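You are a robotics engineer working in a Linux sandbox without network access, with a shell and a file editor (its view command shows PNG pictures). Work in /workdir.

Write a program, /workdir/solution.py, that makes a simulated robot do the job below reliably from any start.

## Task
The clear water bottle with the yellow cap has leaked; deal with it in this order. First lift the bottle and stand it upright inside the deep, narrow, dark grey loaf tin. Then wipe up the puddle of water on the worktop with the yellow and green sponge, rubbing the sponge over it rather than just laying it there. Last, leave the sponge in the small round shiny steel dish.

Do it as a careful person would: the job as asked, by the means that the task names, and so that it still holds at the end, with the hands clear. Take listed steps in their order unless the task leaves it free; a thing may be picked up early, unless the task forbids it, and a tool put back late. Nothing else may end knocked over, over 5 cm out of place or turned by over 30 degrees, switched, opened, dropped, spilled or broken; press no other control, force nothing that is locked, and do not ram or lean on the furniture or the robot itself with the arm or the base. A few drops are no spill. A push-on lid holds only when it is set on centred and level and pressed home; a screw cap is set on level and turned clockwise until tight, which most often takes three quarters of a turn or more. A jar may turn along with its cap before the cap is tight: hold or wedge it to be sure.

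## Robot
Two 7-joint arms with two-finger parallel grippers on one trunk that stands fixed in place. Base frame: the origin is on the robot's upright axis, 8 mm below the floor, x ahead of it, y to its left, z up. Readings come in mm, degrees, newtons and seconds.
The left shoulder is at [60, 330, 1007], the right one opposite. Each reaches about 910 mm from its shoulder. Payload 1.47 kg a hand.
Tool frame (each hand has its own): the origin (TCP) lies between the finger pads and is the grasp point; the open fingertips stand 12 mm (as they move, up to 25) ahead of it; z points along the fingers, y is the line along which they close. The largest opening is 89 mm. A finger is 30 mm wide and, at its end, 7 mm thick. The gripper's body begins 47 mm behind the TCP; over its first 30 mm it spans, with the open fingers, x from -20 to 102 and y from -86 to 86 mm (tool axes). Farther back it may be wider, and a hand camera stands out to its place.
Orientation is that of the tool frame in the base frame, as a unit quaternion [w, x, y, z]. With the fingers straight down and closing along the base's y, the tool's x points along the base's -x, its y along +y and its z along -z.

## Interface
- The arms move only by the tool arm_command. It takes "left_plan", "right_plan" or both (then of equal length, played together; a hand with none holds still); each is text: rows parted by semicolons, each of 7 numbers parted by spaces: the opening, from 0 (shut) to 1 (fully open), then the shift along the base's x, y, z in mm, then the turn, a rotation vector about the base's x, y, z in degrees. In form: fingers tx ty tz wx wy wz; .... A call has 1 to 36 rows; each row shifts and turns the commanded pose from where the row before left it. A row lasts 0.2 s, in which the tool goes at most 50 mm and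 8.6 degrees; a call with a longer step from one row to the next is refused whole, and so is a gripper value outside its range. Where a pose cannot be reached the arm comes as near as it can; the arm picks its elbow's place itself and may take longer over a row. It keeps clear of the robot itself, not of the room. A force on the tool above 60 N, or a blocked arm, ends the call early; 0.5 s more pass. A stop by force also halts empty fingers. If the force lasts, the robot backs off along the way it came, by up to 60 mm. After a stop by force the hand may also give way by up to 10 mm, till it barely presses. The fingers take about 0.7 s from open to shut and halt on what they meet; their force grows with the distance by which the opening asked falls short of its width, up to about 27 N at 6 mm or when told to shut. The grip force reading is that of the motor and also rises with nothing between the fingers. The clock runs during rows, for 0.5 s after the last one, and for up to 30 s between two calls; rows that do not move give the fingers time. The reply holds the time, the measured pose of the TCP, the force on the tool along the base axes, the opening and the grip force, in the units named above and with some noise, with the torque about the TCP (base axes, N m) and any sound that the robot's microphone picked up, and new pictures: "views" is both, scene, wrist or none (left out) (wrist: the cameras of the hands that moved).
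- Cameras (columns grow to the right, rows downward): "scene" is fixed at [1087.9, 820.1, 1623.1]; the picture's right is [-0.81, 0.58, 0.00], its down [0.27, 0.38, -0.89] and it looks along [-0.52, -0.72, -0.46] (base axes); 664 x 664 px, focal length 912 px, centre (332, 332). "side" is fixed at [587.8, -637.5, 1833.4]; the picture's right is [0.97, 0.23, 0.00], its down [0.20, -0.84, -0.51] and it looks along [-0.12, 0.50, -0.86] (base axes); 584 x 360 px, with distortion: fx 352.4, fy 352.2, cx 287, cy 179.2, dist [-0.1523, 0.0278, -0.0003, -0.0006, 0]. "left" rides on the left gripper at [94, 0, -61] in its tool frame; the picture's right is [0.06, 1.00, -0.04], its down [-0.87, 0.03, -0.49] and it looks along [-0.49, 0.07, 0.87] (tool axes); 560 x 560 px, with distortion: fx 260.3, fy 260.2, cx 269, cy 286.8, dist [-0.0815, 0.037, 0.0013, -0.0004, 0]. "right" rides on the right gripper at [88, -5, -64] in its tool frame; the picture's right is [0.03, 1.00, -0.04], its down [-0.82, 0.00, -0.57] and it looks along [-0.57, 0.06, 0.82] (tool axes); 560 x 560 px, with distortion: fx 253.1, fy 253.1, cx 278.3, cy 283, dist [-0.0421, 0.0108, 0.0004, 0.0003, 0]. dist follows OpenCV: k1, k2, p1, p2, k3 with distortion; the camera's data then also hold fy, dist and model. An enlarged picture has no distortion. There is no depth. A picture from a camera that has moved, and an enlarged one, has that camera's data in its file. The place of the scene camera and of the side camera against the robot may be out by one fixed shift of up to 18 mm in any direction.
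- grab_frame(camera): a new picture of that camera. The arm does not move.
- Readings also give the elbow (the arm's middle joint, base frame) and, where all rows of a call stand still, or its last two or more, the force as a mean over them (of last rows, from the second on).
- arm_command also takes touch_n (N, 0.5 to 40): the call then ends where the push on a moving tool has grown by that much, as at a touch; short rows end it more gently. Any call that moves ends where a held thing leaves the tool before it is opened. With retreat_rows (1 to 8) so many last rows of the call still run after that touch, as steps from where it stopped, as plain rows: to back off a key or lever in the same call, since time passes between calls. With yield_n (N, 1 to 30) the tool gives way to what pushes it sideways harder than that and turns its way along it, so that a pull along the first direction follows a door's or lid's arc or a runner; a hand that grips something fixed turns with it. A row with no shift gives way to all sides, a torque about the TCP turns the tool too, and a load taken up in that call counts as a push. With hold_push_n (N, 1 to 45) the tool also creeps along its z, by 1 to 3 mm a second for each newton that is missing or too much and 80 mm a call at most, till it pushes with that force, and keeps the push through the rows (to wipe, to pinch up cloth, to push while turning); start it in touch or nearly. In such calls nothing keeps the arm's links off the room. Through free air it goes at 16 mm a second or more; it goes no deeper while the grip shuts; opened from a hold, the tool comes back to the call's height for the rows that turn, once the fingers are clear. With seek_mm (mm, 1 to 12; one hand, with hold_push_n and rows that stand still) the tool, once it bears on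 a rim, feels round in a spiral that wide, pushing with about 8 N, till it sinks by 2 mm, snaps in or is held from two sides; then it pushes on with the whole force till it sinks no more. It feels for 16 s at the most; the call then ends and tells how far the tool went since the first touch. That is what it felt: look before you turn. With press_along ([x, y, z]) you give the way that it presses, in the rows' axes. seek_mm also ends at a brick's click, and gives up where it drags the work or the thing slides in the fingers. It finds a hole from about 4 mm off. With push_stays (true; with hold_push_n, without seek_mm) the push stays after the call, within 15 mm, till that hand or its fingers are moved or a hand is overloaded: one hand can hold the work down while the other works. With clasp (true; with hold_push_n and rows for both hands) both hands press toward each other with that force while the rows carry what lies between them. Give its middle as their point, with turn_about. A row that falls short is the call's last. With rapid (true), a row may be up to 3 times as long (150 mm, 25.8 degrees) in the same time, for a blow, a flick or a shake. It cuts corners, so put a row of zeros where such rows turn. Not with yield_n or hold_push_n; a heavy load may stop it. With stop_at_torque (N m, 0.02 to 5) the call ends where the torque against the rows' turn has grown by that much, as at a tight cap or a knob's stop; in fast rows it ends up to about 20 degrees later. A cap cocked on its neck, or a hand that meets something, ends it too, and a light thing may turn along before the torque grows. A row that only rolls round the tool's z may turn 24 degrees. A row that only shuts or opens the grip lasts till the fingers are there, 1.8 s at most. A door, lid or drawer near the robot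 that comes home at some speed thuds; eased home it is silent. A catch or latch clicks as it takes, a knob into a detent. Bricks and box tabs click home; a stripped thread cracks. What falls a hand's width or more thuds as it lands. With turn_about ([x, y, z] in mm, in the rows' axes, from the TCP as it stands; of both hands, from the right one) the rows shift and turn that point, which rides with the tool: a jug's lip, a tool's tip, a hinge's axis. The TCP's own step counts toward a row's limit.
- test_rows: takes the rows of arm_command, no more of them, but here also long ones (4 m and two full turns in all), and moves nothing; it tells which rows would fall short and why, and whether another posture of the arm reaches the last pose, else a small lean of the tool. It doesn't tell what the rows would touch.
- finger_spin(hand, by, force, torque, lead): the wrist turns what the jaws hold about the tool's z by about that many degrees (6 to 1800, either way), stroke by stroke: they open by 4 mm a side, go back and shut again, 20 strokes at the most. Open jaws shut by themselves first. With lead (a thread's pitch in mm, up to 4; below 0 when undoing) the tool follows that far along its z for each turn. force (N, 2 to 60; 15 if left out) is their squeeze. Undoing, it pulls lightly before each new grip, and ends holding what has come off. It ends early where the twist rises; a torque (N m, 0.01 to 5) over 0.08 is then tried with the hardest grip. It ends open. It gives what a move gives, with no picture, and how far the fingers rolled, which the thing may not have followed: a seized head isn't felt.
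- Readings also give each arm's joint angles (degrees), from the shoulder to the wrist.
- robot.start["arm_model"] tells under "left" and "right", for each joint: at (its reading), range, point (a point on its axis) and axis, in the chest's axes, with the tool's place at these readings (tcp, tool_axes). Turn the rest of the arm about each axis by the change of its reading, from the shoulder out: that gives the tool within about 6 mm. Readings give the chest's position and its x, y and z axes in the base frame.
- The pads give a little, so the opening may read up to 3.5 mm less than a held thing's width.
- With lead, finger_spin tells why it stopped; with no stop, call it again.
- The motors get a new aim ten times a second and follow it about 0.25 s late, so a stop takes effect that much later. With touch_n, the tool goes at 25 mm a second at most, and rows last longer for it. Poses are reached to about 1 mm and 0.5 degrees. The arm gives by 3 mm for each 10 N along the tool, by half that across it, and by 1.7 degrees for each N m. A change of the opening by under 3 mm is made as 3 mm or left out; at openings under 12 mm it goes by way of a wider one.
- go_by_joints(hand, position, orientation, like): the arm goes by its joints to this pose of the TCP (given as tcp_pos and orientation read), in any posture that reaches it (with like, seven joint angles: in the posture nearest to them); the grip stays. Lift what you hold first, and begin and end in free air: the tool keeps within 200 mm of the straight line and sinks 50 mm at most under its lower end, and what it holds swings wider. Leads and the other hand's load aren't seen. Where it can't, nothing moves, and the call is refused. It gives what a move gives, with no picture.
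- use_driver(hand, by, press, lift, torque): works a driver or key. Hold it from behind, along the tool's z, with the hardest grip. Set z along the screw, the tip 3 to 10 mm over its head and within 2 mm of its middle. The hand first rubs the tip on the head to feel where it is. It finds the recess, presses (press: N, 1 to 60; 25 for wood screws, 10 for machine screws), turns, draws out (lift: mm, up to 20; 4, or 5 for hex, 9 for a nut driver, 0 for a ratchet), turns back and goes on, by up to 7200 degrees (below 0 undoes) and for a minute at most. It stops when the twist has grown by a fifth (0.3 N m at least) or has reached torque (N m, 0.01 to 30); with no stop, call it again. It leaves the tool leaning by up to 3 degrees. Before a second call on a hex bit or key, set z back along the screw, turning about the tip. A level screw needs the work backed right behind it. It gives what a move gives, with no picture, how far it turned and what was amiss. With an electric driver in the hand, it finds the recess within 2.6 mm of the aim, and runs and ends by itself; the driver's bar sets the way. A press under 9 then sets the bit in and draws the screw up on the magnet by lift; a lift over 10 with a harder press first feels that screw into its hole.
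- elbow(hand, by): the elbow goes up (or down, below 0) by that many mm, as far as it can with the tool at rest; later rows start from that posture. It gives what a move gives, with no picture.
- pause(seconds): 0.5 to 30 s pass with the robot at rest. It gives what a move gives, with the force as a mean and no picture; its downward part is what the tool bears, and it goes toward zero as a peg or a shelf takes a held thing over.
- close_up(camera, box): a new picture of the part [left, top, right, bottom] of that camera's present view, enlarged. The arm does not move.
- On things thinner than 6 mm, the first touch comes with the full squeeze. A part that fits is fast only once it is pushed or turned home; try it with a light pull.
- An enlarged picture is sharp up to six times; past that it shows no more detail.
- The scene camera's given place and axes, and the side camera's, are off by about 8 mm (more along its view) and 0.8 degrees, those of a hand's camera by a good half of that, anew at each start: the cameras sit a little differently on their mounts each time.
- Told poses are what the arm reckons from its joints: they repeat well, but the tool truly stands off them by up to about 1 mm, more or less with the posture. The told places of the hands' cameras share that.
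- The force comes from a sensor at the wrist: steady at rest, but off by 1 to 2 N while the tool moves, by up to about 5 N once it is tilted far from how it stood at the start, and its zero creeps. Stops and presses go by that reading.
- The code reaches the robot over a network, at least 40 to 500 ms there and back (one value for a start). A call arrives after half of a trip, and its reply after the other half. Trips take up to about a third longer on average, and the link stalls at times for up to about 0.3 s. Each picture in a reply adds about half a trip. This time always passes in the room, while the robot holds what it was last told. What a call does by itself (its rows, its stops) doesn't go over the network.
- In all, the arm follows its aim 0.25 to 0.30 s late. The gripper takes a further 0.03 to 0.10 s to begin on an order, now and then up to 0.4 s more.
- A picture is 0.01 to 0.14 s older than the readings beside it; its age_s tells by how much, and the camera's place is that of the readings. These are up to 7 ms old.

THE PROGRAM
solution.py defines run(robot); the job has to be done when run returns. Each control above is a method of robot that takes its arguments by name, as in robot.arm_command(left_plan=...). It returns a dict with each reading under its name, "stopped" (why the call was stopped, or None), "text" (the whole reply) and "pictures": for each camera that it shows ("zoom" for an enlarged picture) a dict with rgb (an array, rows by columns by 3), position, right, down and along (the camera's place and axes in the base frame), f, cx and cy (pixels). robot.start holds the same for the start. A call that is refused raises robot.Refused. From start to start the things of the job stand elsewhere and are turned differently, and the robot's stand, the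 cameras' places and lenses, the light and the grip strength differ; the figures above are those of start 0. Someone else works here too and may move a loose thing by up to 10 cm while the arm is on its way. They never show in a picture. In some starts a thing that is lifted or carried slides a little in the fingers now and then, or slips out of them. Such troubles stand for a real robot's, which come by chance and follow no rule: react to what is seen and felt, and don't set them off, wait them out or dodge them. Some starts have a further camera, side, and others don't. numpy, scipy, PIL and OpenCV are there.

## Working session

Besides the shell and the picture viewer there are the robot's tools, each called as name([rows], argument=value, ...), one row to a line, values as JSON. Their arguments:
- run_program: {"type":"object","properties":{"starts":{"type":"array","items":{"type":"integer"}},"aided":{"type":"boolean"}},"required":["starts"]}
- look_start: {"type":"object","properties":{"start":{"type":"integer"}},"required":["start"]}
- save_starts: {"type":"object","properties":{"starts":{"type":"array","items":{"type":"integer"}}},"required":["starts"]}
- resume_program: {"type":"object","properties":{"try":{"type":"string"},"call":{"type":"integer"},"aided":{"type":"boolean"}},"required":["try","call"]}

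Start 0 reads:
time: 0.0
left_tcp_pos: [311.8, 73.9, 1250.1]
left_orientation: [-0.002, 0.002, 1.0, -0.001]
left_ft_force: [0.0, 0.0, 0.0]
left_torque: [0.0, 0.0, 0.0]
left_opening: 88.8
left_grip_force: 0.0
left_joint angles: [42.0, -12.2, 2.6, 81.7, 0.8, 110.5, -135.5]
left_elbow: [51.0, 335.2, 1303.9]
right_tcp_pos: [345.9, -183.5, 1222.6]
right_orientation: [0.0, 0.0, 1.0, 0.0]
right_ft_force: [0.0, 0.0, 0.0]
right_torque: [0.0, 0.0, 0.0]
right_opening: 88.8
right_grip_force: 0.1
right_joint angles: [69.6, -26.3, -26.8, 95.2, -12.2, 108.2, -138.7]
right_elbow: [52.2, -421.0, 1290.0]
chest position: [-0.0, -0.2, 1007.0]
chest axes: [[1.0, 0.0, 0.0], [0.0, 1.0, 0.0], [0.0, 0.0, 1.0]]
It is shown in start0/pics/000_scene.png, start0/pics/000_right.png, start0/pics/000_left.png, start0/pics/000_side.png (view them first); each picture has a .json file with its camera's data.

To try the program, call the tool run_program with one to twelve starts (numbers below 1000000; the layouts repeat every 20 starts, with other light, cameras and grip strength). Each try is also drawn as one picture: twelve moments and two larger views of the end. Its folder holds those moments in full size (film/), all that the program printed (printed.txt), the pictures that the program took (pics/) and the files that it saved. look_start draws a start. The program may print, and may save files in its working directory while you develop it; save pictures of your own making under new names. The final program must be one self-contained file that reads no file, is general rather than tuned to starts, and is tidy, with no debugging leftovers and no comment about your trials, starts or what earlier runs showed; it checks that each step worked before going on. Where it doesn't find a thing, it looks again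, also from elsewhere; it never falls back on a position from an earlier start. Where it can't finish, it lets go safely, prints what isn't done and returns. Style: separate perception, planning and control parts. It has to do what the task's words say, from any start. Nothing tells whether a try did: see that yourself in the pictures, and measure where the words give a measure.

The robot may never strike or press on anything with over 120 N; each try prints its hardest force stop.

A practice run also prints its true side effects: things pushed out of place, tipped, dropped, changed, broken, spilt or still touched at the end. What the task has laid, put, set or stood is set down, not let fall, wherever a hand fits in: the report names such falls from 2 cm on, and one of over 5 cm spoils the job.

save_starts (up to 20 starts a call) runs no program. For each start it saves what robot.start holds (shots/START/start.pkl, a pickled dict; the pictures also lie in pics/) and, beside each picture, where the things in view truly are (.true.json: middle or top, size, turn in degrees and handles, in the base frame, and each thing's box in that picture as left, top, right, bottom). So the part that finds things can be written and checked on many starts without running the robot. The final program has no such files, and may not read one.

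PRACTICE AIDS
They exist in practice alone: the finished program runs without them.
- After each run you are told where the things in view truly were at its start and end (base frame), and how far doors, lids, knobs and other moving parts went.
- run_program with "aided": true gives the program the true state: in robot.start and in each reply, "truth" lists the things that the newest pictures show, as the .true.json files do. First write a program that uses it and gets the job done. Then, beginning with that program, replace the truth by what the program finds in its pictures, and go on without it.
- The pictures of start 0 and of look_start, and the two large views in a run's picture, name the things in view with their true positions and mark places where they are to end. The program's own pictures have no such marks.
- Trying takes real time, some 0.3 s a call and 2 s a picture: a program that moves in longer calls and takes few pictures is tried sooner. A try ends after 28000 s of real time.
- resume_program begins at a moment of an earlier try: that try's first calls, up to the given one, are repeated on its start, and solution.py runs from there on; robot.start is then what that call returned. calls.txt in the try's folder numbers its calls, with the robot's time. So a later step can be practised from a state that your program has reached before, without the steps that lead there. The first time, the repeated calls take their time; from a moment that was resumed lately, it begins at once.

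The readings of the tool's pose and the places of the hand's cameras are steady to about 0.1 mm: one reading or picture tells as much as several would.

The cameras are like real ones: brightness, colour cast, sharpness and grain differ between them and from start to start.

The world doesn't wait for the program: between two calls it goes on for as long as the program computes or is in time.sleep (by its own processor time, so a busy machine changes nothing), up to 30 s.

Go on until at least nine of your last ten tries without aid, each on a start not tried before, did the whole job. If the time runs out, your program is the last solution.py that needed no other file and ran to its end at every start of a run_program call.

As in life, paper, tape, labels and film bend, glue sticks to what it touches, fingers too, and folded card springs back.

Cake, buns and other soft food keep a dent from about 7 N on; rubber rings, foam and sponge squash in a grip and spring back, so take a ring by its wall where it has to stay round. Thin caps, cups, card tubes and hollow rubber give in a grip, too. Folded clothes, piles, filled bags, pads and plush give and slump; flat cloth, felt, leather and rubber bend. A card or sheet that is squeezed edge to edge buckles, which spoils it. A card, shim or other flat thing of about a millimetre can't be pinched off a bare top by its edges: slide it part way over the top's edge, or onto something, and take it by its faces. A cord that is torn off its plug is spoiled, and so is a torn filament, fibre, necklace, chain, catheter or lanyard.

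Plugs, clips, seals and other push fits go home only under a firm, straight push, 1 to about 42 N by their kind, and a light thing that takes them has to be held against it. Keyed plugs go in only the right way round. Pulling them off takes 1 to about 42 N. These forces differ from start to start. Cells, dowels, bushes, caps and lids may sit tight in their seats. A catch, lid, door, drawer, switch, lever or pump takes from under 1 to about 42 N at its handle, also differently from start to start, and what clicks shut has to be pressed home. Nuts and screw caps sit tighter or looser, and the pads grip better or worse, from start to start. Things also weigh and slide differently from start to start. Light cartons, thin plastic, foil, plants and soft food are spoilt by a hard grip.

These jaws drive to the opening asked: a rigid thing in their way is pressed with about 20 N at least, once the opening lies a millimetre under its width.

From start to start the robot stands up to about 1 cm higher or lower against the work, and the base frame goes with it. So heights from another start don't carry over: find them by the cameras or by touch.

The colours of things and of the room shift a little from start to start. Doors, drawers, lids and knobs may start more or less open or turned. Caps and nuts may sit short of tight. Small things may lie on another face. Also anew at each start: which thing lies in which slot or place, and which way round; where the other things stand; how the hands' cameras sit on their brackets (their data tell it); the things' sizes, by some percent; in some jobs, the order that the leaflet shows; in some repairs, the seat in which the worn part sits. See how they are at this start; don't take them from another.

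```bash
cd /workdir; ls -laR . | head -60; for f in start0/pics/*.json; do echo $f; cat $f; echo; done
```

```text
.:
total 16
drwxr-xr-x  4 agent agent 4096 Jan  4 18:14 .
drwxr-xr-x 22 root  root  4096 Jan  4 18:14 ..
drwxr-xr-x  2 agent agent 4096 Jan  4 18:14 pics
drwxr-xr-x  3 agent agent 4096 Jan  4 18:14 start0

./pics:
total 8
drwxr-xr-x 2 agent agent 4096 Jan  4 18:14 .
drwxr-xr-x 4 agent agent 4096 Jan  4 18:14 ..

./start0:
total 12
drwxr-xr-x 3 agent agent 4096 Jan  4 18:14 .
drwxr-xr-x 4 agent agent 4096 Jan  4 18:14 ..
drwxr-xr-x 2 agent agent 4096 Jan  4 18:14 pics

./start0/pics:
total 1828
drwxr-xr-x 2 agent agent   4096 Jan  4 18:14 .
drwxr-xr-x 3 agent agent   4096 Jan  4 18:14 ..
-rw-r--r-- 1 agent agent    271 Jan  1  1970 000_left.json
-rw-r--r-- 1 agent agent 434894 Jan  1  1970 000_left.png
-rw-r--r-- 1 agent agent    272 Jan  1  1970 000_right.json
-rw-r--r-- 1 agent agent 415095 Jan  1  1970 000_right.png
-rw-r--r-- 1 agent agent    196 Jan  1  1970 000_scene.json
-rw-r--r-- 1 agent agent 685690 Jan  1  1970 000_scene.png
-rw-r--r-- 1 agent agent    275 Jan  1  1970 000_side.json
-rw-r--r-- 1 agent agent 302811 Jan  1  1970 000_side.png
start0/pics/000_left.json
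{"position": [219.7, 74.6, 1312.4], "right": [-0.0574, 0.9975, 0.0411], "down": [0.8712, 0.0299, 0.4901], "along": [0.4877, 0.064, -0.8707], "f": 260.3, "cx": 269.0, "cy": 286.8, "fy": 260.2, "dist": [-0.0815, 0.037, 0.0013, -0.0004, 0], "model": "radial", "age_s": 0.04}
start0/pics/000_right.json
{"position": [258.3, -188.2, 1286.8], "right": [-0.0351, 0.9984, 0.0449], "down": [0.8195, 0.003, 0.573], "along": [0.572, 0.0569, -0.8183], "f": 253.1, "cx": 278.3, "cy": 283.0, "fy": 253.1, "dist": [-0.0421, 0.0108, 0.0004, 0.0003, 0], "model": "radial", "age_s": 0.025}
start0/pics/000_scene.json
{"position": [1087.9, 820.1, 1623.1], "right": [-0.8134, 0.5817, 0.0], "down": [0.2685, 0.3754, -0.8871], "along": [-0.516, -0.7216, -0.4616], "f": 912.2, "cx": 332.0, "cy": 332.0, "age_s": 0.106}
start0/pics/000_side.json
{"position": [587.8, -637.5, 1833.4], "right": [0.9735, 0.2288, 0.0], "down": [0.1967, -0.837, -0.5106], "along": [-0.1168, 0.4971, -0.8598], "f": 352.4, "cx": 287.0, "cy": 179.2, "fy": 352.2, "dist": [-0.1523, 0.0278, -0.0003, -0.0006, 0], "model": "radial", "age_s": 0.113}
```

View /workdir/start0/pics/000_scene.png

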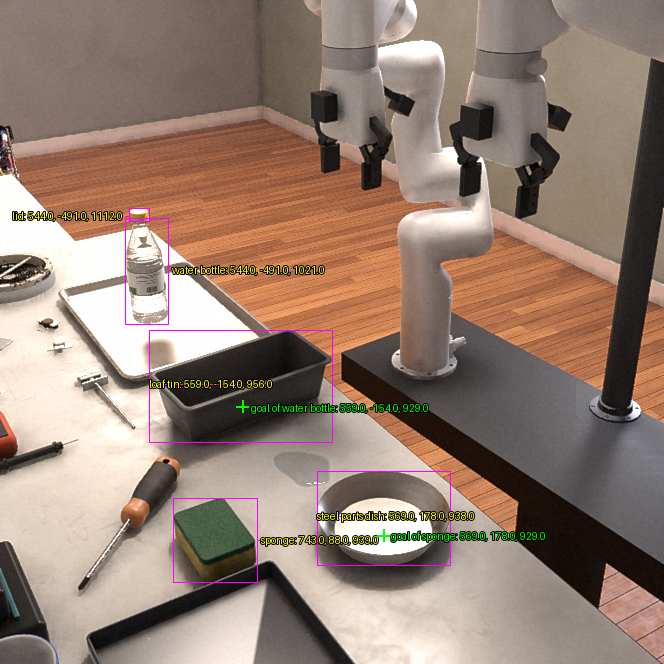

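View /workdir/start0/pics/000_right.png

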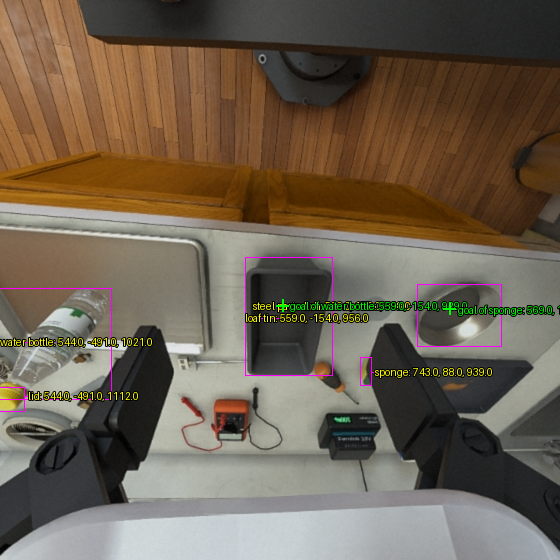

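View /workdir/start0/pics/000_left.png

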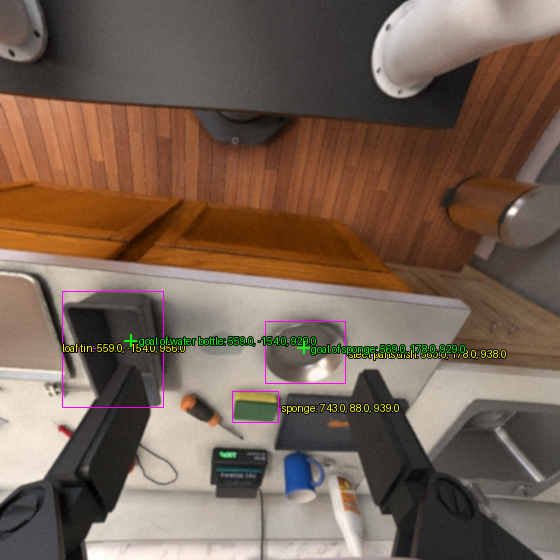

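View /workdir/start0/pics/000_side.png

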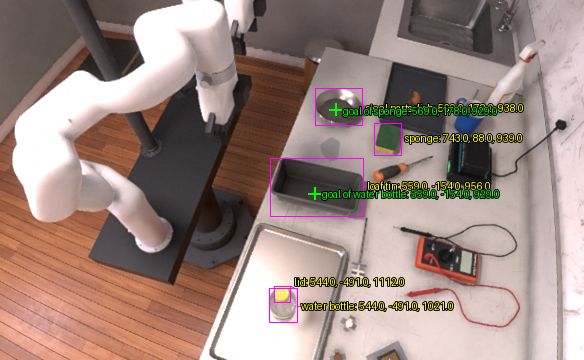

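save_starts(starts=[0,1,2,3,4,5,6,7,8,9,10,11,12,13,14,15,16,17,18,19])

```text
shots/0: start.pkl, pics/000_scene.true.json, pics/000_right.true.json, pics/000_left.true.json, pics/000_side.true.json
shots/1: start.pkl, pics/000_scene.true.json, pics/000_right.true.json, pics/000_left.true.json, pics/000_side.true.json
shots/2: start.pkl, pics/000_scene.true.json, pics/000_right.true.json, pics/000_left.true.json, pics/000_side.true.json
shots/3: start.pkl, pics/000_scene.true.json, pics/000_right.true.json, pics/000_left.true.json, pics/000_side.true.json
shots/4: start.pkl, pics/000_scene.true.json, pics/000_right.true.json, pics/000_left.true.json, pics/000_side.true.json
shots/5: start.pkl, pics/000_scene.true.json, pics/000_right.true.json, pics/000_left.true.json, pics/000_side.true.json
shots/6: start.pkl, pics/000_scene.true.json, pics/000_right.true.json, pics/000_left.true.json, pics/000_side.true.json
shots/7: start.pkl, pics/000_scene.true.json, pics/000_right.true.json, pics/000_left.true.json, pics/000_side.true.json
shots/8: start.pkl, pics/000_scene.true.json, pics/000_right.true.json, pics/000_left.true.json, pics/000_side.true.json
shots/9: start.pkl, pics/000_scene.true.json, pics/000_right.true.json, pics/000_left.true.json, pics/000_side.true.json
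shots/10: start.pkl, pics/000_scene.true.json, pics/000_right.true.json, pics/000_left.true.json, pics/000_side.true.json
shots/11: start.pkl, pics/000_scene.true.json, pics/000_right.true.json, pics/000_left.true.json, pics/000_side.true.json
shots/12: start.pkl, pics/000_scene.true.json, pics/000_right.true.json, pics/000_left.true.json, pics/000_side.true.json
shots/13: start.pkl, pics/000_scene.true.json, pics/000_right.true.json, pics/000_left.true.json, pics/000_side.true.json
shots/14: start.pkl, pics/000_scene.true.json, pics/000_right.true.json, pics/000_left.true.json, pics/000_side.true.json
shots/15: start.pkl, pics/000_scene.true.json, pics/000_right.true.json, pics/000_left.true.json, pics/000_side.true.json
shots/16: start.pkl, pics/000_scene.true.json, pics/000_right.true.json, pics/000_left.true.json, pics/000_side.true.json
shots/17: start.pkl, pics/000_scene.true.json, pics/000_right.true.json, pics/000_left.true.json, pics/000_side.true.json
shots/18: start.pkl, pics/000_scene.true.json, pics/000_right.true.json, pics/000_left.true.json, pics/000_side.true.json
shots/19: start.pkl, pics/000_scene.true.json, pics/000_right.true.json, pics/000_left.true.json, pics/000_side.true.json
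```

```bash
cd /workdir; ls -R shots | head -40; cat shots/0/pics/*scene.true.json; nproc; free -g; python3 -c "import cv2, scipy, numpy, sys; print(cv2.__version__, scipy.__version__, numpy.__version__, sys.version)"; pip list 2>/dev/null
```

```text
shots:
0
1
10
11
12
13
14
15
16
17
18
19
2
3
4
5
6
7
8
9

shots/0:
pics
start.pkl

shots/0/pics:
000_left.json
000_left.png
000_left.true.json
000_right.json
000_right.png
000_right.true.json
000_scene.json
000_scene.png
000_scene.true.json
000_side.json
000_side.png
000_side.true.json

{"time_s": 0.0, "things": [{"name": "water bottle", "centre": [544.0, -491.0, 1021.0], "size": [61.0, 61.0, 189.0], "yaw": 51.0, "tilt": 0, "foot_top_z": [926.0, 1115.0], "box": [125, 218, 168, 324]}, {"name": "loaf tin", "centre": [559.0, -154.0, 956.0], "size": [238.0, 124.0, 67.0], "yaw": -1.0, "tilt": 0, "foot_top_z": [922.0, 989.0], "box": [149, 330, 332, 442]}, {"name": "sponge", "centre": [743.0, 88.0, 939.0], "corners": [[768.0, 40.0, 925.0], [777.0, 129.0, 925.0], [717.0, 135.0, 939.0], [708.0, 46.0, 951.0]], "top_z": 954.0, "box": [173, 498, 257, 582]}, {"name": "steel parts dish", "centre": [569.0, 178.0, 938.0], "size": [154.0, 150.0, 32.0], "yaw": 178.0, "tilt": 0, "foot_top_z": [922.0, 954.0], "box": [317, 471, 450, 565]}, {"name": "lid", "centre": [544.0, -491.0, 1112.0], "size": [30.0, 30.0, 12.0], "yaw": 51.0, "tilt": 0, "foot_top_z": [1106.0, 1119.0], "box": [129, 208, 149, 221]}]}2
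               total        used        free      shared  buff/cache   available
Mem:               3           0           3           0           0           3
Swap:              0           0           0
4.12.0 1.16.1 2.3.5 3.13.15 (main, Aug  5 2026, 12:25:43) [GCC 15.3.0]
```

```bash
cd /workdir; cat > tab.py <<'E'
import json,glob,sys,pickle
for s in sorted(map(int,[p.split('/')[1] for p in glob.glob('shots/*')])):
    T={}
    for f in glob.glob(f'shots/{s}/pics/*.true.json'):
        for t in json.load(open(f))['things']: T.setdefault(t['name'],t)
    print('==',s)
    for n,t in sorted(T.items()):
        print('  ',n,{k:v for k,v in t.items() if k not in('name','box')})
E
python3 tab.py; python3 - <<'E'
import pickle
d=pickle.load(open('/workdir/shots/0/start.pkl','rb'))
for k,v in d.items():
    if k!='pictures': print(k,v)
for k,v in d['pictures'].items(): print(k,{a:b for a,b in v.items() if a!='rgb'})
E
```

```text
== 0
   lid {'centre': [544.0, -491.0, 1112.0], 'size': [30.0, 30.0, 12.0], 'yaw': 51.0, 'tilt': 0, 'foot_top_z': [1106.0, 1119.0]}
   loaf tin {'centre': [559.0, -154.0, 956.0], 'size': [238.0, 124.0, 67.0], 'yaw': -1.0, 'tilt': 0, 'foot_top_z': [922.0, 989.0]}
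   sponge {'centre': [743.0, 88.0, 939.0], 'corners': [[768.0, 40.0, 925.0], [777.0, 129.0, 925.0], [717.0, 135.0, 939.0], [708.0, 46.0, 951.0]], 'top_z': 954.0}
   steel parts dish {'centre': [569.0, 178.0, 938.0], 'size': [154.0, 150.0, 32.0], 'yaw': 178.0, 'tilt': 0, 'foot_top_z': [922.0, 954.0]}
   water bottle {'centre': [544.0, -491.0, 1021.0], 'size': [61.0, 61.0, 189.0], 'yaw': 51.0, 'tilt': 0, 'foot_top_z': [926.0, 1115.0]}
== 1
   lid {'centre': [607.0, -290.0, 1094.0], 'size': [29.0, 29.0, 12.0], 'yaw': 172.0, 'tilt': 0, 'foot_top_z': [1088.0, 1100.0]}
   loaf tin {'centre': [544.0, -111.0, 942.0], 'size': [231.0, 120.0, 65.0], 'yaw': 12.0, 'tilt': 0, 'foot_top_z': [910.0, 974.0]}
   sponge {'centre': [793.0, 120.0, 926.0], 'corners': [[846.0, 129.0, 913.0], [764.0, 165.0, 913.0], [740.0, 110.0, 913.0], [823.0, 74.0, 926.0]], 'top_z': 941.0}
   steel parts dish {'centre': [539.0, 288.0, 925.0], 'size': [154.0, 150.0, 32.0], 'yaw': 126.0, 'tilt': 0, 'foot_top_z': [910.0, 941.0]}
   water bottle {'centre': [607.0, -290.0, 1005.0], 'size': [59.0, 59.0, 183.0], 'yaw': 172.0, 'tilt': 0, 'foot_top_z': [914.0, 1097.0]}
== 2
   lid {'centre': [455.0, -511.0, 1114.0], 'size': [32.0, 32.0, 13.0], 'yaw': -132.0, 'tilt': 0, 'foot_top_z': [1107.0, 1120.0]}
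   loaf tin {'centre': [547.0, -137.0, 950.0], 'size': [249.0, 130.0, 70.0], 'yaw': -13.0, 'tilt': 0, 'foot_top_z': [915.0, 985.0]}
   sponge {'centre': [716.0, 114.0, 931.0], 'corners': [[769.0, 107.0, 918.0], [702.0, 166.0, 932.0], [662.0, 121.0, 918.0], [730.0, 62.0, 918.0]], 'top_z': 947.0}
   steel parts dish {'centre': [544.0, 294.0, 931.0], 'size': [154.0, 150.0, 32.0], 'yaw': 86.0, 'tilt': 0, 'foot_top_z': [915.0, 947.0]}
   water bottle {'centre': [455.0, -511.0, 1018.0], 'size': [64.0, 64.0, 198.0], 'yaw': -132.0, 'tilt': 0, 'foot_top_z': [919.0, 1117.0]}
== 3
   loaf tin {'centre': [565.0, -179.0, 944.0], 'size': [241.0, 125.0, 68.0], 'yaw': -1.0, 'tilt': 0, 'foot_top_z': [910.0, 978.0]}
   sponge {'centre': [782.0, 65.0, 927.0], 'corners': [[836.0, 65.0, 914.0], [760.0, 114.0, 914.0], [728.0, 63.0, 928.0], [803.0, 15.0, 940.0]], 'top_z': 942.0}
   steel parts dish {'centre': [554.0, 175.0, 926.0], 'size': [154.0, 150.0, 32.0], 'yaw': 41.0, 'tilt': 0, 'foot_top_z': [910.0, 942.0]}
   water bottle {'centre': [468.0, -534.0, 1010.0], 'size': [62.0, 62.0, 191.0], 'yaw': -90.0, 'tilt': 0, 'foot_top_z': [915.0, 1106.0]}
== 4
   loaf tin {'centre': [479.0, 294.0, 954.0], 'size': [237.0, 123.0, 66.0], 'yaw': -121.0, 'tilt': 0, 'foot_top_z': [921.0, 987.0]}
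   sponge {'centre': [523.0, 689.0, 937.0], 'corners': [[576.0, 701.0, 924.0], [533.0, 742.0, 924.0], [471.0, 678.0, 938.0], [514.0, 636.0, 924.0]], 'top_z': 953.0}
   steel parts dish {'centre': [124.0, 634.0, 937.0], 'size': [154.0, 150.0, 32.0], 'yaw': -116.0, 'tilt': 0, 'foot_top_z': [921.0, 952.0]}
   water bottle {'centre': [698.0, 146.0, 1019.0], 'size': [61.0, 61.0, 188.0], 'yaw': 158.0, 'tilt': 0, 'foot_top_z': [925.0, 1113.0]}
== 5
   cross screwdriver {'centre': [672.0, 58.0, 933.0], 'size': [193.0, 32.0, 29.0], 'yaw': 7.0, 'tilt': 0, 'foot_top_z': [919.0, 948.0], 'handles': [[619.0, 52.0, 933.0]]}
   lid {'centre': [559.0, -403.0, 1106.0], 'size': [30.0, 30.0, 12.0], 'yaw': 127.0, 'tilt': 0, 'foot_top_z': [1099.0, 1112.0]}
   loaf tin {'centre': [457.0, -117.0, 952.0], 'size': [234.0, 122.0, 66.0], 'yaw': -162.0, 'tilt': 0, 'foot_top_z': [919.0, 984.0]}
   sponge {'centre': [690.0, 152.0, 935.0], 'corners': [[744.0, 148.0, 922.0], [715.0, 200.0, 922.0], [637.0, 157.0, 936.0], [666.0, 105.0, 922.0]], 'top_z': 951.0}
   steel parts dish {'centre': [482.0, 392.0, 935.0], 'size': [154.0, 150.0, 32.0], 'yaw': 63.0, 'tilt': 0, 'foot_top_z': [919.0, 950.0]}
   water bottle {'centre': [559.0, -403.0, 1016.0], 'size': [60.0, 60.0, 185.0], 'yaw': 127.0, 'tilt': 0, 'foot_top_z': [923.0, 1108.0]}
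== 6
   cross screwdriver {'centre': [723.0, -48.0, 923.0], 'size': [201.0, 33.0, 30.0], 'yaw': 14.0, 'tilt': 0, 'foot_top_z': [908.0, 938.0], 'handles': [[669.0, -62.0, 923.0]]}
   lid {'centre': [527.0, -446.0, 1104.0], 'size': [31.0, 31.0, 13.0], 'yaw': -172.0, 'tilt': 0, 'foot_top_z': [1098.0, 1110.0]}
   loaf tin {'centre': [506.0, -169.0, 943.0], 'size': [247.0, 128.0, 69.0], 'yaw': 158.0, 'tilt': 0, 'foot_top_z': [908.0, 977.0]}
   sponge {'centre': [653.0, 84.0, 924.0], 'corners': [[706.0, 92.0, 911.0], [625.0, 131.0, 911.0], [599.0, 77.0, 925.0], [680.0, 38.0, 937.0]], 'top_z': 940.0}
   steel parts dish {'centre': [493.0, 174.0, 924.0], 'size': [154.0, 150.0, 32.0], 'yaw': 80.0, 'tilt': 0, 'foot_top_z': [908.0, 940.0]}
   water bottle {'centre': [527.0, -446.0, 1009.0], 'size': [63.0, 63.0, 195.0], 'yaw': -172.0, 'tilt': 0, 'foot_top_z': [912.0, 1107.0]}
== 7
   baking tray {'centre': [517.0, -391.0, 927.0], 'size': [420.0, 291.0, 17.0], 'yaw': -89.0, 'tilt': 0, 'foot_top_z': [918.0, 935.0]}
   lid {'centre': [435.0, -446.0, 1105.0], 'size': [30.0, 30.0, 12.0], 'yaw': 117.0, 'tilt': 0, 'foot_top_z': [1099.0, 1111.0]}
   loaf tin {'centre': [514.0, -90.0, 951.0], 'size': [235.0, 122.0, 66.0], 'yaw': 8.0, 'tilt': 0, 'foot_top_z': [918.0, 984.0]}
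   sponge {'centre': [750.0, 140.0, 935.0], 'corners': [[802.0, 152.0, 922.0], [718.0, 183.0, 922.0], [697.0, 127.0, 922.0], [781.0, 96.0, 947.0]], 'top_z': 950.0}
   steel parts dish {'centre': [478.0, 337.0, 934.0], 'size': [154.0, 150.0, 32.0], 'yaw': -29.0, 'tilt': 0, 'foot_top_z': [918.0, 950.0]}
   water bottle {'centre': [435.0, -446.0, 1015.0], 'size': [60.0, 60.0, 186.0], 'yaw': 117.0, 'tilt': 0, 'foot_top_z': [922.0, 1108.0]}
== 8
   baking tray {'centre': [130.0, -687.0, 914.0], 'size': [371.0, 257.0, 17.0], 'yaw': -128.0, 'tilt': 0, 'foot_top_z': [905.0, 922.0]}
   browned thermal fuse {'centre': [227.0, -833.0, 911.0], 'size': [40.0, 40.0, 12.0], 'yaw': -129.0, 'tilt': 0, 'foot_top_z': [905.0, 917.0]}
   lid {'centre': [59.0, -648.0, 1103.0], 'size': [31.0, 31.0, 13.0], 'yaw': 0.0, 'tilt': 0, 'foot_top_z': [1096.0, 1109.0]}
   loaf tin {'centre': [331.0, -436.0, 940.0], 'size': [248.0, 129.0, 70.0], 'yaw': -20.0, 'tilt': 0, 'foot_top_z': [905.0, 975.0]}
   new thermal fuse {'centre': [307.0, -749.0, 911.0], 'size': [40.0, 40.0, 12.0], 'yaw': -107.0, 'tilt': 0, 'foot_top_z': [905.0, 917.0]}
   sponge {'centre': [706.0, -430.0, 921.0], 'corners': [[723.0, -481.0, 908.0], [760.0, -434.0, 908.0], [690.0, -379.0, 922.0], [653.0, -426.0, 908.0]], 'top_z': 937.0}
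   steel parts dish {'centre': [514.0, -123.0, 921.0], 'size': [154.0, 150.0, 32.0], 'yaw': 35.0, 'tilt': 0, 'foot_top_z': [905.0, 937.0]}
   water bottle {'centre': [59.0, -648.0, 1007.0], 'size': [63.0, 63.0, 197.0], 'yaw': 0.0, 'tilt': 0, 'foot_top_z': [909.0, 1106.0]}
== 9
   baking tray {'centre': [548.0, -413.0, 924.0], 'size': [391.0, 271.0, 19.0], 'yaw': -87.0, 'tilt': 0, 'foot_top_z': [914.0, 934.0]}
   lid {'centre': [461.0, -322.0, 1113.0], 'size': [32.0, 32.0, 13.0], 'yaw': -46.0, 'tilt': 0, 'foot_top_z': [1107.0, 1120.0]}
   loaf tin {'centre': [533.0, -96.0, 949.0], 'size': [250.0, 130.0, 70.0], 'yaw': 19.0, 'tilt': 0, 'foot_top_z': [914.0, 984.0]}
   oven temperature sensor {'centre': [693.0, -183.0, 920.0], 'size': [175.0, 40.0, 14.0], 'yaw': -87.0, 'tilt': 1, 'foot_top_z': [911.0, 929.0]}
   sponge {'centre': [736.0, 138.0, 931.0], 'corners': [[787.0, 119.0, 918.0], [734.0, 192.0, 943.0], [686.0, 158.0, 918.0], [738.0, 85.0, 918.0]], 'top_z': 946.0}
   steel parts dish {'centre': [524.0, 234.0, 930.0], 'size': [154.0, 150.0, 32.0], 'yaw': 4.0, 'tilt': 0, 'foot_top_z': [914.0, 946.0]}
   water bottle {'centre': [461.0, -322.0, 1017.0], 'size': [64.0, 64.0, 198.0], 'yaw': -46.0, 'tilt': 0, 'foot_top_z': [919.0, 1116.0]}
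== 10
   lid {'centre': [455.0, -399.0, 1104.0], 'size': [30.0, 30.0, 12.0], 'yaw': -142.0, 'tilt': 0, 'foot_top_z': [1098.0, 1110.0]}
   loaf tin {'centre': [526.0, -179.0, 947.0], 'size': [239.0, 124.0, 67.0], 'yaw': -8.0, 'tilt': 0, 'foot_top_z': [914.0, 981.0]}
   sponge {'centre': [820.0, 45.0, 930.0], 'corners': [[860.0, 9.0, 917.0], [838.0, 96.0, 917.0], [780.0, 81.0, 917.0], [801.0, -5.0, 931.0]], 'top_z': 946.0}
   steel parts dish {'centre': [446.0, 151.0, 930.0], 'size': [154.0, 150.0, 32.0], 'yaw': -163.0, 'tilt': 0, 'foot_top_z': [914.0, 945.0]}
   water bottle {'centre': [455.0, -399.0, 1013.0], 'size': [61.0, 61.0, 189.0], 'yaw': -142.0, 'tilt': 0, 'foot_top_z': [918.0, 1107.0]}
== 11
   baking tray {'centre': [482.0, -431.0, 919.0], 'size': [365.0, 253.0, 17.0], 'yaw': -95.0, 'tilt': 0, 'foot_top_z': [910.0, 927.0]}
   cross screwdriver {'centre': [719.0, 26.0, 925.0], 'size': [191.0, 32.0, 29.0], 'yaw': -24.0, 'tilt': 0, 'foot_top_z': [910.0, 939.0], 'handles': [[671.0, 48.0, 924.0]]}
   lid {'centre': [538.0, -449.0, 1095.0], 'size': [29.0, 29.0, 12.0], 'yaw': 149.0, 'tilt': 0, 'foot_top_z': [1089.0, 1101.0]}
   loaf tin {'centre': [498.0, -100.0, 943.0], 'size': [232.0, 120.0, 65.0], 'yaw': -6.0, 'tilt': 0, 'foot_top_z': [910.0, 975.0]}
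   oven temperature sensor {'centre': [654.0, -204.0, 916.0], 'size': [175.0, 40.0, 14.0], 'yaw': -94.0, 'tilt': 1, 'foot_top_z': [908.0, 925.0]}
   sponge {'centre': [778.0, 121.0, 927.0], 'corners': [[815.0, 81.0, 928.0], [800.0, 170.0, 940.0], [741.0, 160.0, 914.0], [756.0, 71.0, 914.0]], 'top_z': 942.0}
   steel parts dish {'centre': [565.0, 374.0, 926.0], 'size': [154.0, 150.0, 32.0], 'yaw': -81.0, 'tilt': 0, 'foot_top_z': [910.0, 942.0]}
   water bottle {'centre': [538.0, -449.0, 1006.0], 'size': [59.0, 59.0, 183.0], 'yaw': 149.0, 'tilt': 0, 'foot_top_z': [914.0, 1098.0]}
== 12
   lid {'centre': [481.0, -523.0, 1107.0], 'size': [30.0, 30.0, 12.0], 'yaw': 155.0, 'tilt': 0, 'foot_top_z': [1101.0, 1113.0]}
   loaf tin {'centre': [524.0, -98.0, 952.0], 'size': [235.0, 122.0, 66.0], 'yaw': -8.0, 'tilt': 0, 'foot_top_z': [919.0, 985.0]}
   sponge {'centre': [762.0, 76.0, 935.0], 'corners': [[813.0, 58.0, 922.0], [798.0, 116.0, 922.0], [711.0, 93.0, 936.0], [726.0, 35.0, 922.0]], 'top_z': 951.0}
   steel parts dish {'centre': [515.0, 268.0, 935.0], 'size': [154.0, 150.0, 32.0], 'yaw': 16.0, 'tilt': 0, 'foot_top_z': [919.0, 951.0]}
   water bottle {'centre': [481.0, -523.0, 1016.0], 'size': [60.0, 60.0, 186.0], 'yaw': 155.0, 'tilt': 0, 'foot_top_z': [923.0, 1109.0]}
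== 13
   lid {'centre': [572.0, -371.0, 1105.0], 'size': [29.0, 29.0, 12.0], 'yaw': -160.0, 'tilt': 0, 'foot_top_z': [1099.0, 1111.0]}
   loaf tin {'centre': [526.0, -173.0, 953.0], 'size': [232.0, 121.0, 65.0], 'yaw': -12.0, 'tilt': 0, 'foot_top_z': [921.0, 986.0]}
   sponge {'centre': [730.0, 80.0, 937.0], 'corners': [[783.0, 70.0, 924.0], [760.0, 125.0, 924.0], [677.0, 91.0, 937.0], [700.0, 35.0, 924.0]], 'top_z': 952.0}
   steel parts dish {'centre': [585.0, 226.0, 936.0], 'size': [154.0, 150.0, 32.0], 'yaw': 82.0, 'tilt': 0, 'foot_top_z': [921.0, 952.0]}
   water bottle {'centre': [572.0, -371.0, 1016.0], 'size': [59.0, 59.0, 184.0], 'yaw': -160.0, 'tilt': 0, 'foot_top_z': [924.0, 1108.0]}
== 14
   cross screwdriver {'centre': [705.0, 84.0, 922.0], 'size': [203.0, 34.0, 31.0], 'yaw': 21.0, 'tilt': 0, 'foot_top_z': [907.0, 937.0], 'handles': [[652.0, 63.0, 921.0]]}
   lid {'centre': [544.0, -348.0, 1093.0], 'size': [30.0, 30.0, 12.0], 'yaw': -49.0, 'tilt': 0, 'foot_top_z': [1087.0, 1099.0]}
   loaf tin {'centre': [507.0, -61.0, 939.0], 'size': [234.0, 122.0, 65.0], 'yaw': -2.0, 'tilt': 0, 'foot_top_z': [907.0, 972.0]}
   sponge {'centre': [590.0, 181.0, 923.0], 'corners': [[641.0, 162.0, 910.0], [588.0, 235.0, 936.0], [540.0, 200.0, 910.0], [593.0, 127.0, 910.0]], 'top_z': 938.0}
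   steel parts dish {'centre': [412.0, 373.0, 923.0], 'size': [154.0, 150.0, 32.0], 'yaw': -68.0, 'tilt': 0, 'foot_top_z': [907.0, 938.0]}
   water bottle {'centre': [544.0, -348.0, 1004.0], 'size': [60.0, 60.0, 185.0], 'yaw': -49.0, 'tilt': 0, 'foot_top_z': [911.0, 1096.0]}
== 15
   loaf tin {'centre': [548.0, -81.0, 952.0], 'size': [245.0, 127.0, 69.0], 'yaw': -12.0, 'tilt': 0, 'foot_top_z': [917.0, 986.0]}
   sponge {'centre': [686.0, 188.0, 934.0], 'corners': [[734.0, 211.0, 947.0], [683.0, 242.0, 921.0], [637.0, 165.0, 921.0], [688.0, 134.0, 935.0]], 'top_z': 949.0}
   steel parts dish {'centre': [449.0, 316.0, 933.0], 'size': [154.0, 150.0, 32.0], 'yaw': 73.0, 'tilt': 0, 'foot_top_z': [917.0, 949.0]}
   water bottle {'centre': [606.0, -454.0, 1018.0], 'size': [63.0, 63.0, 194.0], 'yaw': -167.0, 'tilt': 0, 'foot_top_z': [921.0, 1115.0]}
== 16
   lid {'centre': [569.0, -353.0, 1095.0], 'size': [30.0, 30.0, 12.0], 'yaw': 93.0, 'tilt': 0, 'foot_top_z': [1089.0, 1101.0]}
   loaf tin {'centre': [487.0, -12.0, 939.0], 'size': [238.0, 124.0, 66.0], 'yaw': 6.0, 'tilt': 0, 'foot_top_z': [906.0, 972.0]}
   sponge {'centre': [687.0, 225.0, 922.0], 'corners': [[723.0, 265.0, 909.0], [663.0, 273.0, 923.0], [652.0, 184.0, 935.0], [712.0, 176.0, 909.0]], 'top_z': 938.0}
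   steel parts dish {'centre': [497.0, 474.0, 922.0], 'size': [154.0, 150.0, 32.0], 'yaw': -68.0, 'tilt': 0, 'foot_top_z': [906.0, 938.0]}
   water bottle {'centre': [569.0, -353.0, 1004.0], 'size': [61.0, 61.0, 188.0], 'yaw': 93.0, 'tilt': 0, 'foot_top_z': [910.0, 1098.0]}
== 17
   lid {'centre': [539.0, -451.0, 1111.0], 'size': [30.0, 30.0, 13.0], 'yaw': 130.0, 'tilt': 0, 'foot_top_z': [1104.0, 1117.0]}
   loaf tin {'centre': [566.0, -127.0, 952.0], 'size': [241.0, 125.0, 67.0], 'yaw': 1.0, 'tilt': 0, 'foot_top_z': [918.0, 986.0]}
   sponge {'centre': [735.0, 155.0, 935.0], 'corners': [[783.0, 179.0, 922.0], [694.0, 190.0, 935.0], [687.0, 130.0, 922.0], [776.0, 119.0, 922.0]], 'top_z': 950.0}
   steel parts dish {'centre': [534.0, 222.0, 934.0], 'size': [154.0, 150.0, 32.0], 'yaw': -100.0, 'tilt': 0, 'foot_top_z': [918.0, 950.0]}
   water bottle {'centre': [539.0, -451.0, 1018.0], 'size': [62.0, 62.0, 191.0], 'yaw': 130.0, 'tilt': 0, 'foot_top_z': [923.0, 1114.0]}
== 18
   lid {'centre': [560.0, -341.0, 1099.0], 'size': [30.0, 30.0, 12.0], 'yaw': 121.0, 'tilt': 0, 'foot_top_z': [1092.0, 1105.0]}
   loaf tin {'centre': [483.0, -100.0, 941.0], 'size': [239.0, 124.0, 67.0], 'yaw': 161.0, 'tilt': 0, 'foot_top_z': [908.0, 975.0]}
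   sponge {'centre': [691.0, 158.0, 924.0], 'corners': [[725.0, 117.0, 911.0], [716.0, 206.0, 925.0], [656.0, 200.0, 911.0], [666.0, 110.0, 911.0]], 'top_z': 940.0}
   steel parts dish {'centre': [518.0, 351.0, 924.0], 'size': [154.0, 150.0, 32.0], 'yaw': -15.0, 'tilt': 0, 'foot_top_z': [908.0, 940.0]}
   water bottle {'centre': [560.0, -341.0, 1007.0], 'size': [61.0, 61.0, 190.0], 'yaw': 121.0, 'tilt': 0, 'foot_top_z': [912.0, 1102.0]}
== 19
   lid {'centre': [380.0, -476.0, 1108.0], 'size': [31.0, 31.0, 13.0], 'yaw': -11.0, 'tilt': 0, 'foot_top_z': [1101.0, 1114.0]}
   loaf tin {'centre': [481.0, -181.0, 949.0], 'size': [242.0, 126.0, 68.0], 'yaw': 169.0, 'tilt': 0, 'foot_top_z': [915.0, 983.0]}
   sponge {'centre': [695.0, 34.0, 931.0], 'corners': [[745.0, 52.0, 932.0], [697.0, 88.0, 918.0], [644.0, 15.0, 918.0], [693.0, -20.0, 918.0]], 'top_z': 947.0}
   steel parts dish {'centre': [507.0, 223.0, 931.0], 'size': [154.0, 150.0, 32.0], 'yaw': -61.0, 'tilt': 0, 'foot_top_z': [915.0, 947.0]}
   water bottle {'centre': [381.0, -476.0, 1015.0], 'size': [62.0, 62.0, 191.0], 'yaw': -11.0, 'tilt': 0, 'foot_top_z': [919.0, 1111.0]}
stopped None
text time: 0.0
left_tcp_pos: [311.8, 73.9, 1250.1]
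left_orientation: [-0.002, 0.002, 1.0, -0.001]
left_ft_force: [0.0, 0.0, 0.0]
left_torque: [0.0, 0.0, 0.0]
left_opening: 88.8
left_grip_force: 0.0
left_joint angles: [42.0, -12.2, 2.6, 81.7, 0.8, 110.5, -135.5]
left_elbow: [51.0, 335.2, 1303.9]
right_tcp_pos: [345.9, -183.5, 1222.6]
right_orientation: [0.0, 0.0, 1.0, 0.0]
right_ft_force: [0.0, 0.0, 0.0]
right_torque: [0.0, 0.0, 0.0]
right_opening: 88.8
right_grip_force: 0.1
right_joint angles: [69.6, -26.3, -26.8, 95.2, -12.2, 108.2, -138.7]
right_elbow: [52.2, -421.0, 1290.0]
chest position: [-0.0, -0.2, 1007.0]
chest axes: [[1.0, 0.0, 0.0], [0.0, 1.0, 0.0], [0.0, 0.0, 1.0]]
time 0.0
left_tcp_pos [311.8, 73.9, 1250.1]
left_orientation [-0.002, 0.002, 1.0, -0.001]
left_ft_force [0.0, 0.0, 0.0]
left_torque [0.0, 0.0, 0.0]
left_opening 88.8
left_grip_force 0.0
left_joint angles [42.0, -12.2, 2.6, 81.7, 0.8, 110.5, -135.5]
left_elbow [51.0, 335.2, 1303.9]
right_tcp_pos [345.9, -183.5, 1222.6]
right_orientation [0.0, 0.0, 1.0, 0.0]
right_ft_force [0.0, 0.0, 0.0]
right_torque [0.0, 0.0, 0.0]
right_opening 88.8
right_grip_force 0.1
right_joint angles [69.6, -26.3, -26.8, 95.2, -12.2, 108.2, -138.7]
right_elbow [52.2, -421.0, 1290.0]
chest position [-0.0, -0.2, 1007.0]
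chest axes [[1.0, 0.0, 0.0], [0.0, 1.0, 0.0], [0.0, 0.0, 1.0]]
arm_model {'left': {'at': [42.0, -12.18, 2.56, 81.65, 0.81, 110.53, -135.46], 'range': [[-175.0, 175.0], [-116.0, 118.0], [-175.0, 175.0], [-3.0, 181.0], [-175.0, 175.0], [-95.0, 178.0], [-175.0, 175.0]], 'point': [[60.0, 330.0, 0.0], [60.0, 330.0, 0.0], [14.1, 371.4, 286.4], [50.6, 335.3, 297.5], [258.8, 128.2, 490.1], [258.8, 128.2, 490.1], [312.4, 74.4, 393.0]], 'axis': [[0.0, 0.0, -1.0], [0.6692, 0.7431, 0.0], [0.1567, -0.1411, -0.9775], [0.7009, 0.7132, 0.0094], [-0.6657, 0.6589, -0.3504], [0.7045, 0.7097, -0.0038], [0.0029, 0.0025, 1.0]], 'slides': [False, False, False, False, False, False, False], 'tcp': [312.0, 74.0, 243.2], 'tool_axes': [[-1.0, 0.0043, 0.0029], [0.0043, 1.0, -0.0025], [-0.0029, -0.0025, -1.0]]}, 'right': {'at': [69.59, -26.3, -26.84, 95.17, -12.18, 108.22, -138.66], 'range': [[-175.0, 175.0], [-116.0, 118.0], [-175.0, 175.0], [-3.0, 181.0], [-175.0, 175.0], [-95.0, 178.0], [-175.0, 175.0]], 'point': [[60.0, -330.0, 0.0], [60.0, -330.0, 0.0], [14.7, -451.7, 262.7], [51.6, -420.6, 283.4], [288.8, -233.6, 462.6], [288.8, -233.6, 462.6], [345.9, -183.4, 365.6]], 'axis': [[0.0, 0.0, 1.0], [-0.9372, 0.3487, 0.0], [-0.1545, -0.4152, 0.8965], [-0.6951, 0.6905, 0.2], [0.7131, 0.6273, 0.3129], [-0.6604, 0.7509, -0.0003], [0.0004, -0.0001, -1.0]], 'slides': [False, False, False, False, False, False, False], 'tcp': [346.0, -183.5, 215.8], 'tool_axes': [[-1.0, 0.0002, -0.0004], [0.0002, 1.0, -0.0001], [0.0004, -0.0001, -1.0]]}}
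scene {'position': array([1087.9,  820.1, 1623.1]), 'right': array([-0.8134,  0.5817,  0.    ]), 'down': array([ 0.2685,  0.3754, -0.8871]), 'along': array([-0.516 , -0.7216, -0.4616]), 'f': 912.2, 'cx': 332.0, 'cy': 332.0, 'age_s': 0.106}
right {'position': array([ 258.3, -188.2, 1286.8]), 'right': array([-0.0351,  0.9984,  0.0449]), 'down': array([0.8195, 0.003 , 0.573 ]), 'along': array([ 0.572 ,  0.0569, -0.8183]), 'f': 253.1, 'cx': 278.3, 'cy': 283.0, 'fy': 253.1, 'dist': array([-0.0421,  0.0108,  0.0004,  0.0003,  0.    ]), 'model': 'radial', 'age_s': 0.025}
left {'position': array([ 219.7,   74.6, 1312.4]), 'right': array([-0.0574,  0.9975,  0.0411]), 'down': array([0.8712, 0.0299, 0.4901]), 'along': array([ 0.4877,  0.064 , -0.8707]), 'f': 260.3, 'cx': 269.0, 'cy': 286.8, 'fy': 260.2, 'dist': array([-0.0815,  0.037 ,  0.0013, -0.0004,  0.    ]), 'model': 'radial', 'age_s': 0.04}
side {'position': array([ 587.8, -637.5, 1833.4]), 'right': array([0.9735, 0.2288, 0.    ]), 'down': array([ 0.1967, -0.837 , -0.5106]), 'along': array([-0.1168,  0.4971, -0.8598]), 'f': 352.4, 'cx': 287.0, 'cy': 179.2, 'fy': 352.2, 'dist': array([-0.1523,  0.0278, -0.0003, -0.0006,  0.    ]), 'model': 'radial', 'age_s': 0.113}
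```

```bash
cd /workdir; mkdir -p v; cat > mont.py <<'E'
import cv2,numpy as np,sys
def mont(ims,cols,out,labels=None,scale=1):
    h=max(i.shape[0] for i in ims);w=max(i.shape[1] for i in ims)
    rows=(len(ims)+cols-1)//cols
    M=np.zeros((rows*h,cols*w,3),np.uint8)
    for k,i in enumerate(ims):
        i=i.copy()
        if i.ndim==2:i=cv2.cvtColor(i,cv2.COLOR_GRAY2BGR)
        if labels: cv2.putText(i,str(labels[k]),(5,22),0,0.7,(0,0,255),2)
        M[k//cols*h:k//cols*h+i.shape[0],k%cols*w:k%cols*w+i.shape[1]]=i
    if scale!=1:M=cv2.resize(M,None,fx=scale,fy=scale,interpolation=cv2.INTER_AREA)
    cv2.imwrite(out,M)
E
python3 - <<'E'
from mont import *
for j in range(4):
    ss=list(range(j*6,min(20,j*6+6)))
    mont([cv2.imread(f'shots/{s}/pics/000_scene.png') for s in ss],3,f'v/scene{j}.png',ss)
E
```

```text
(no output)
```

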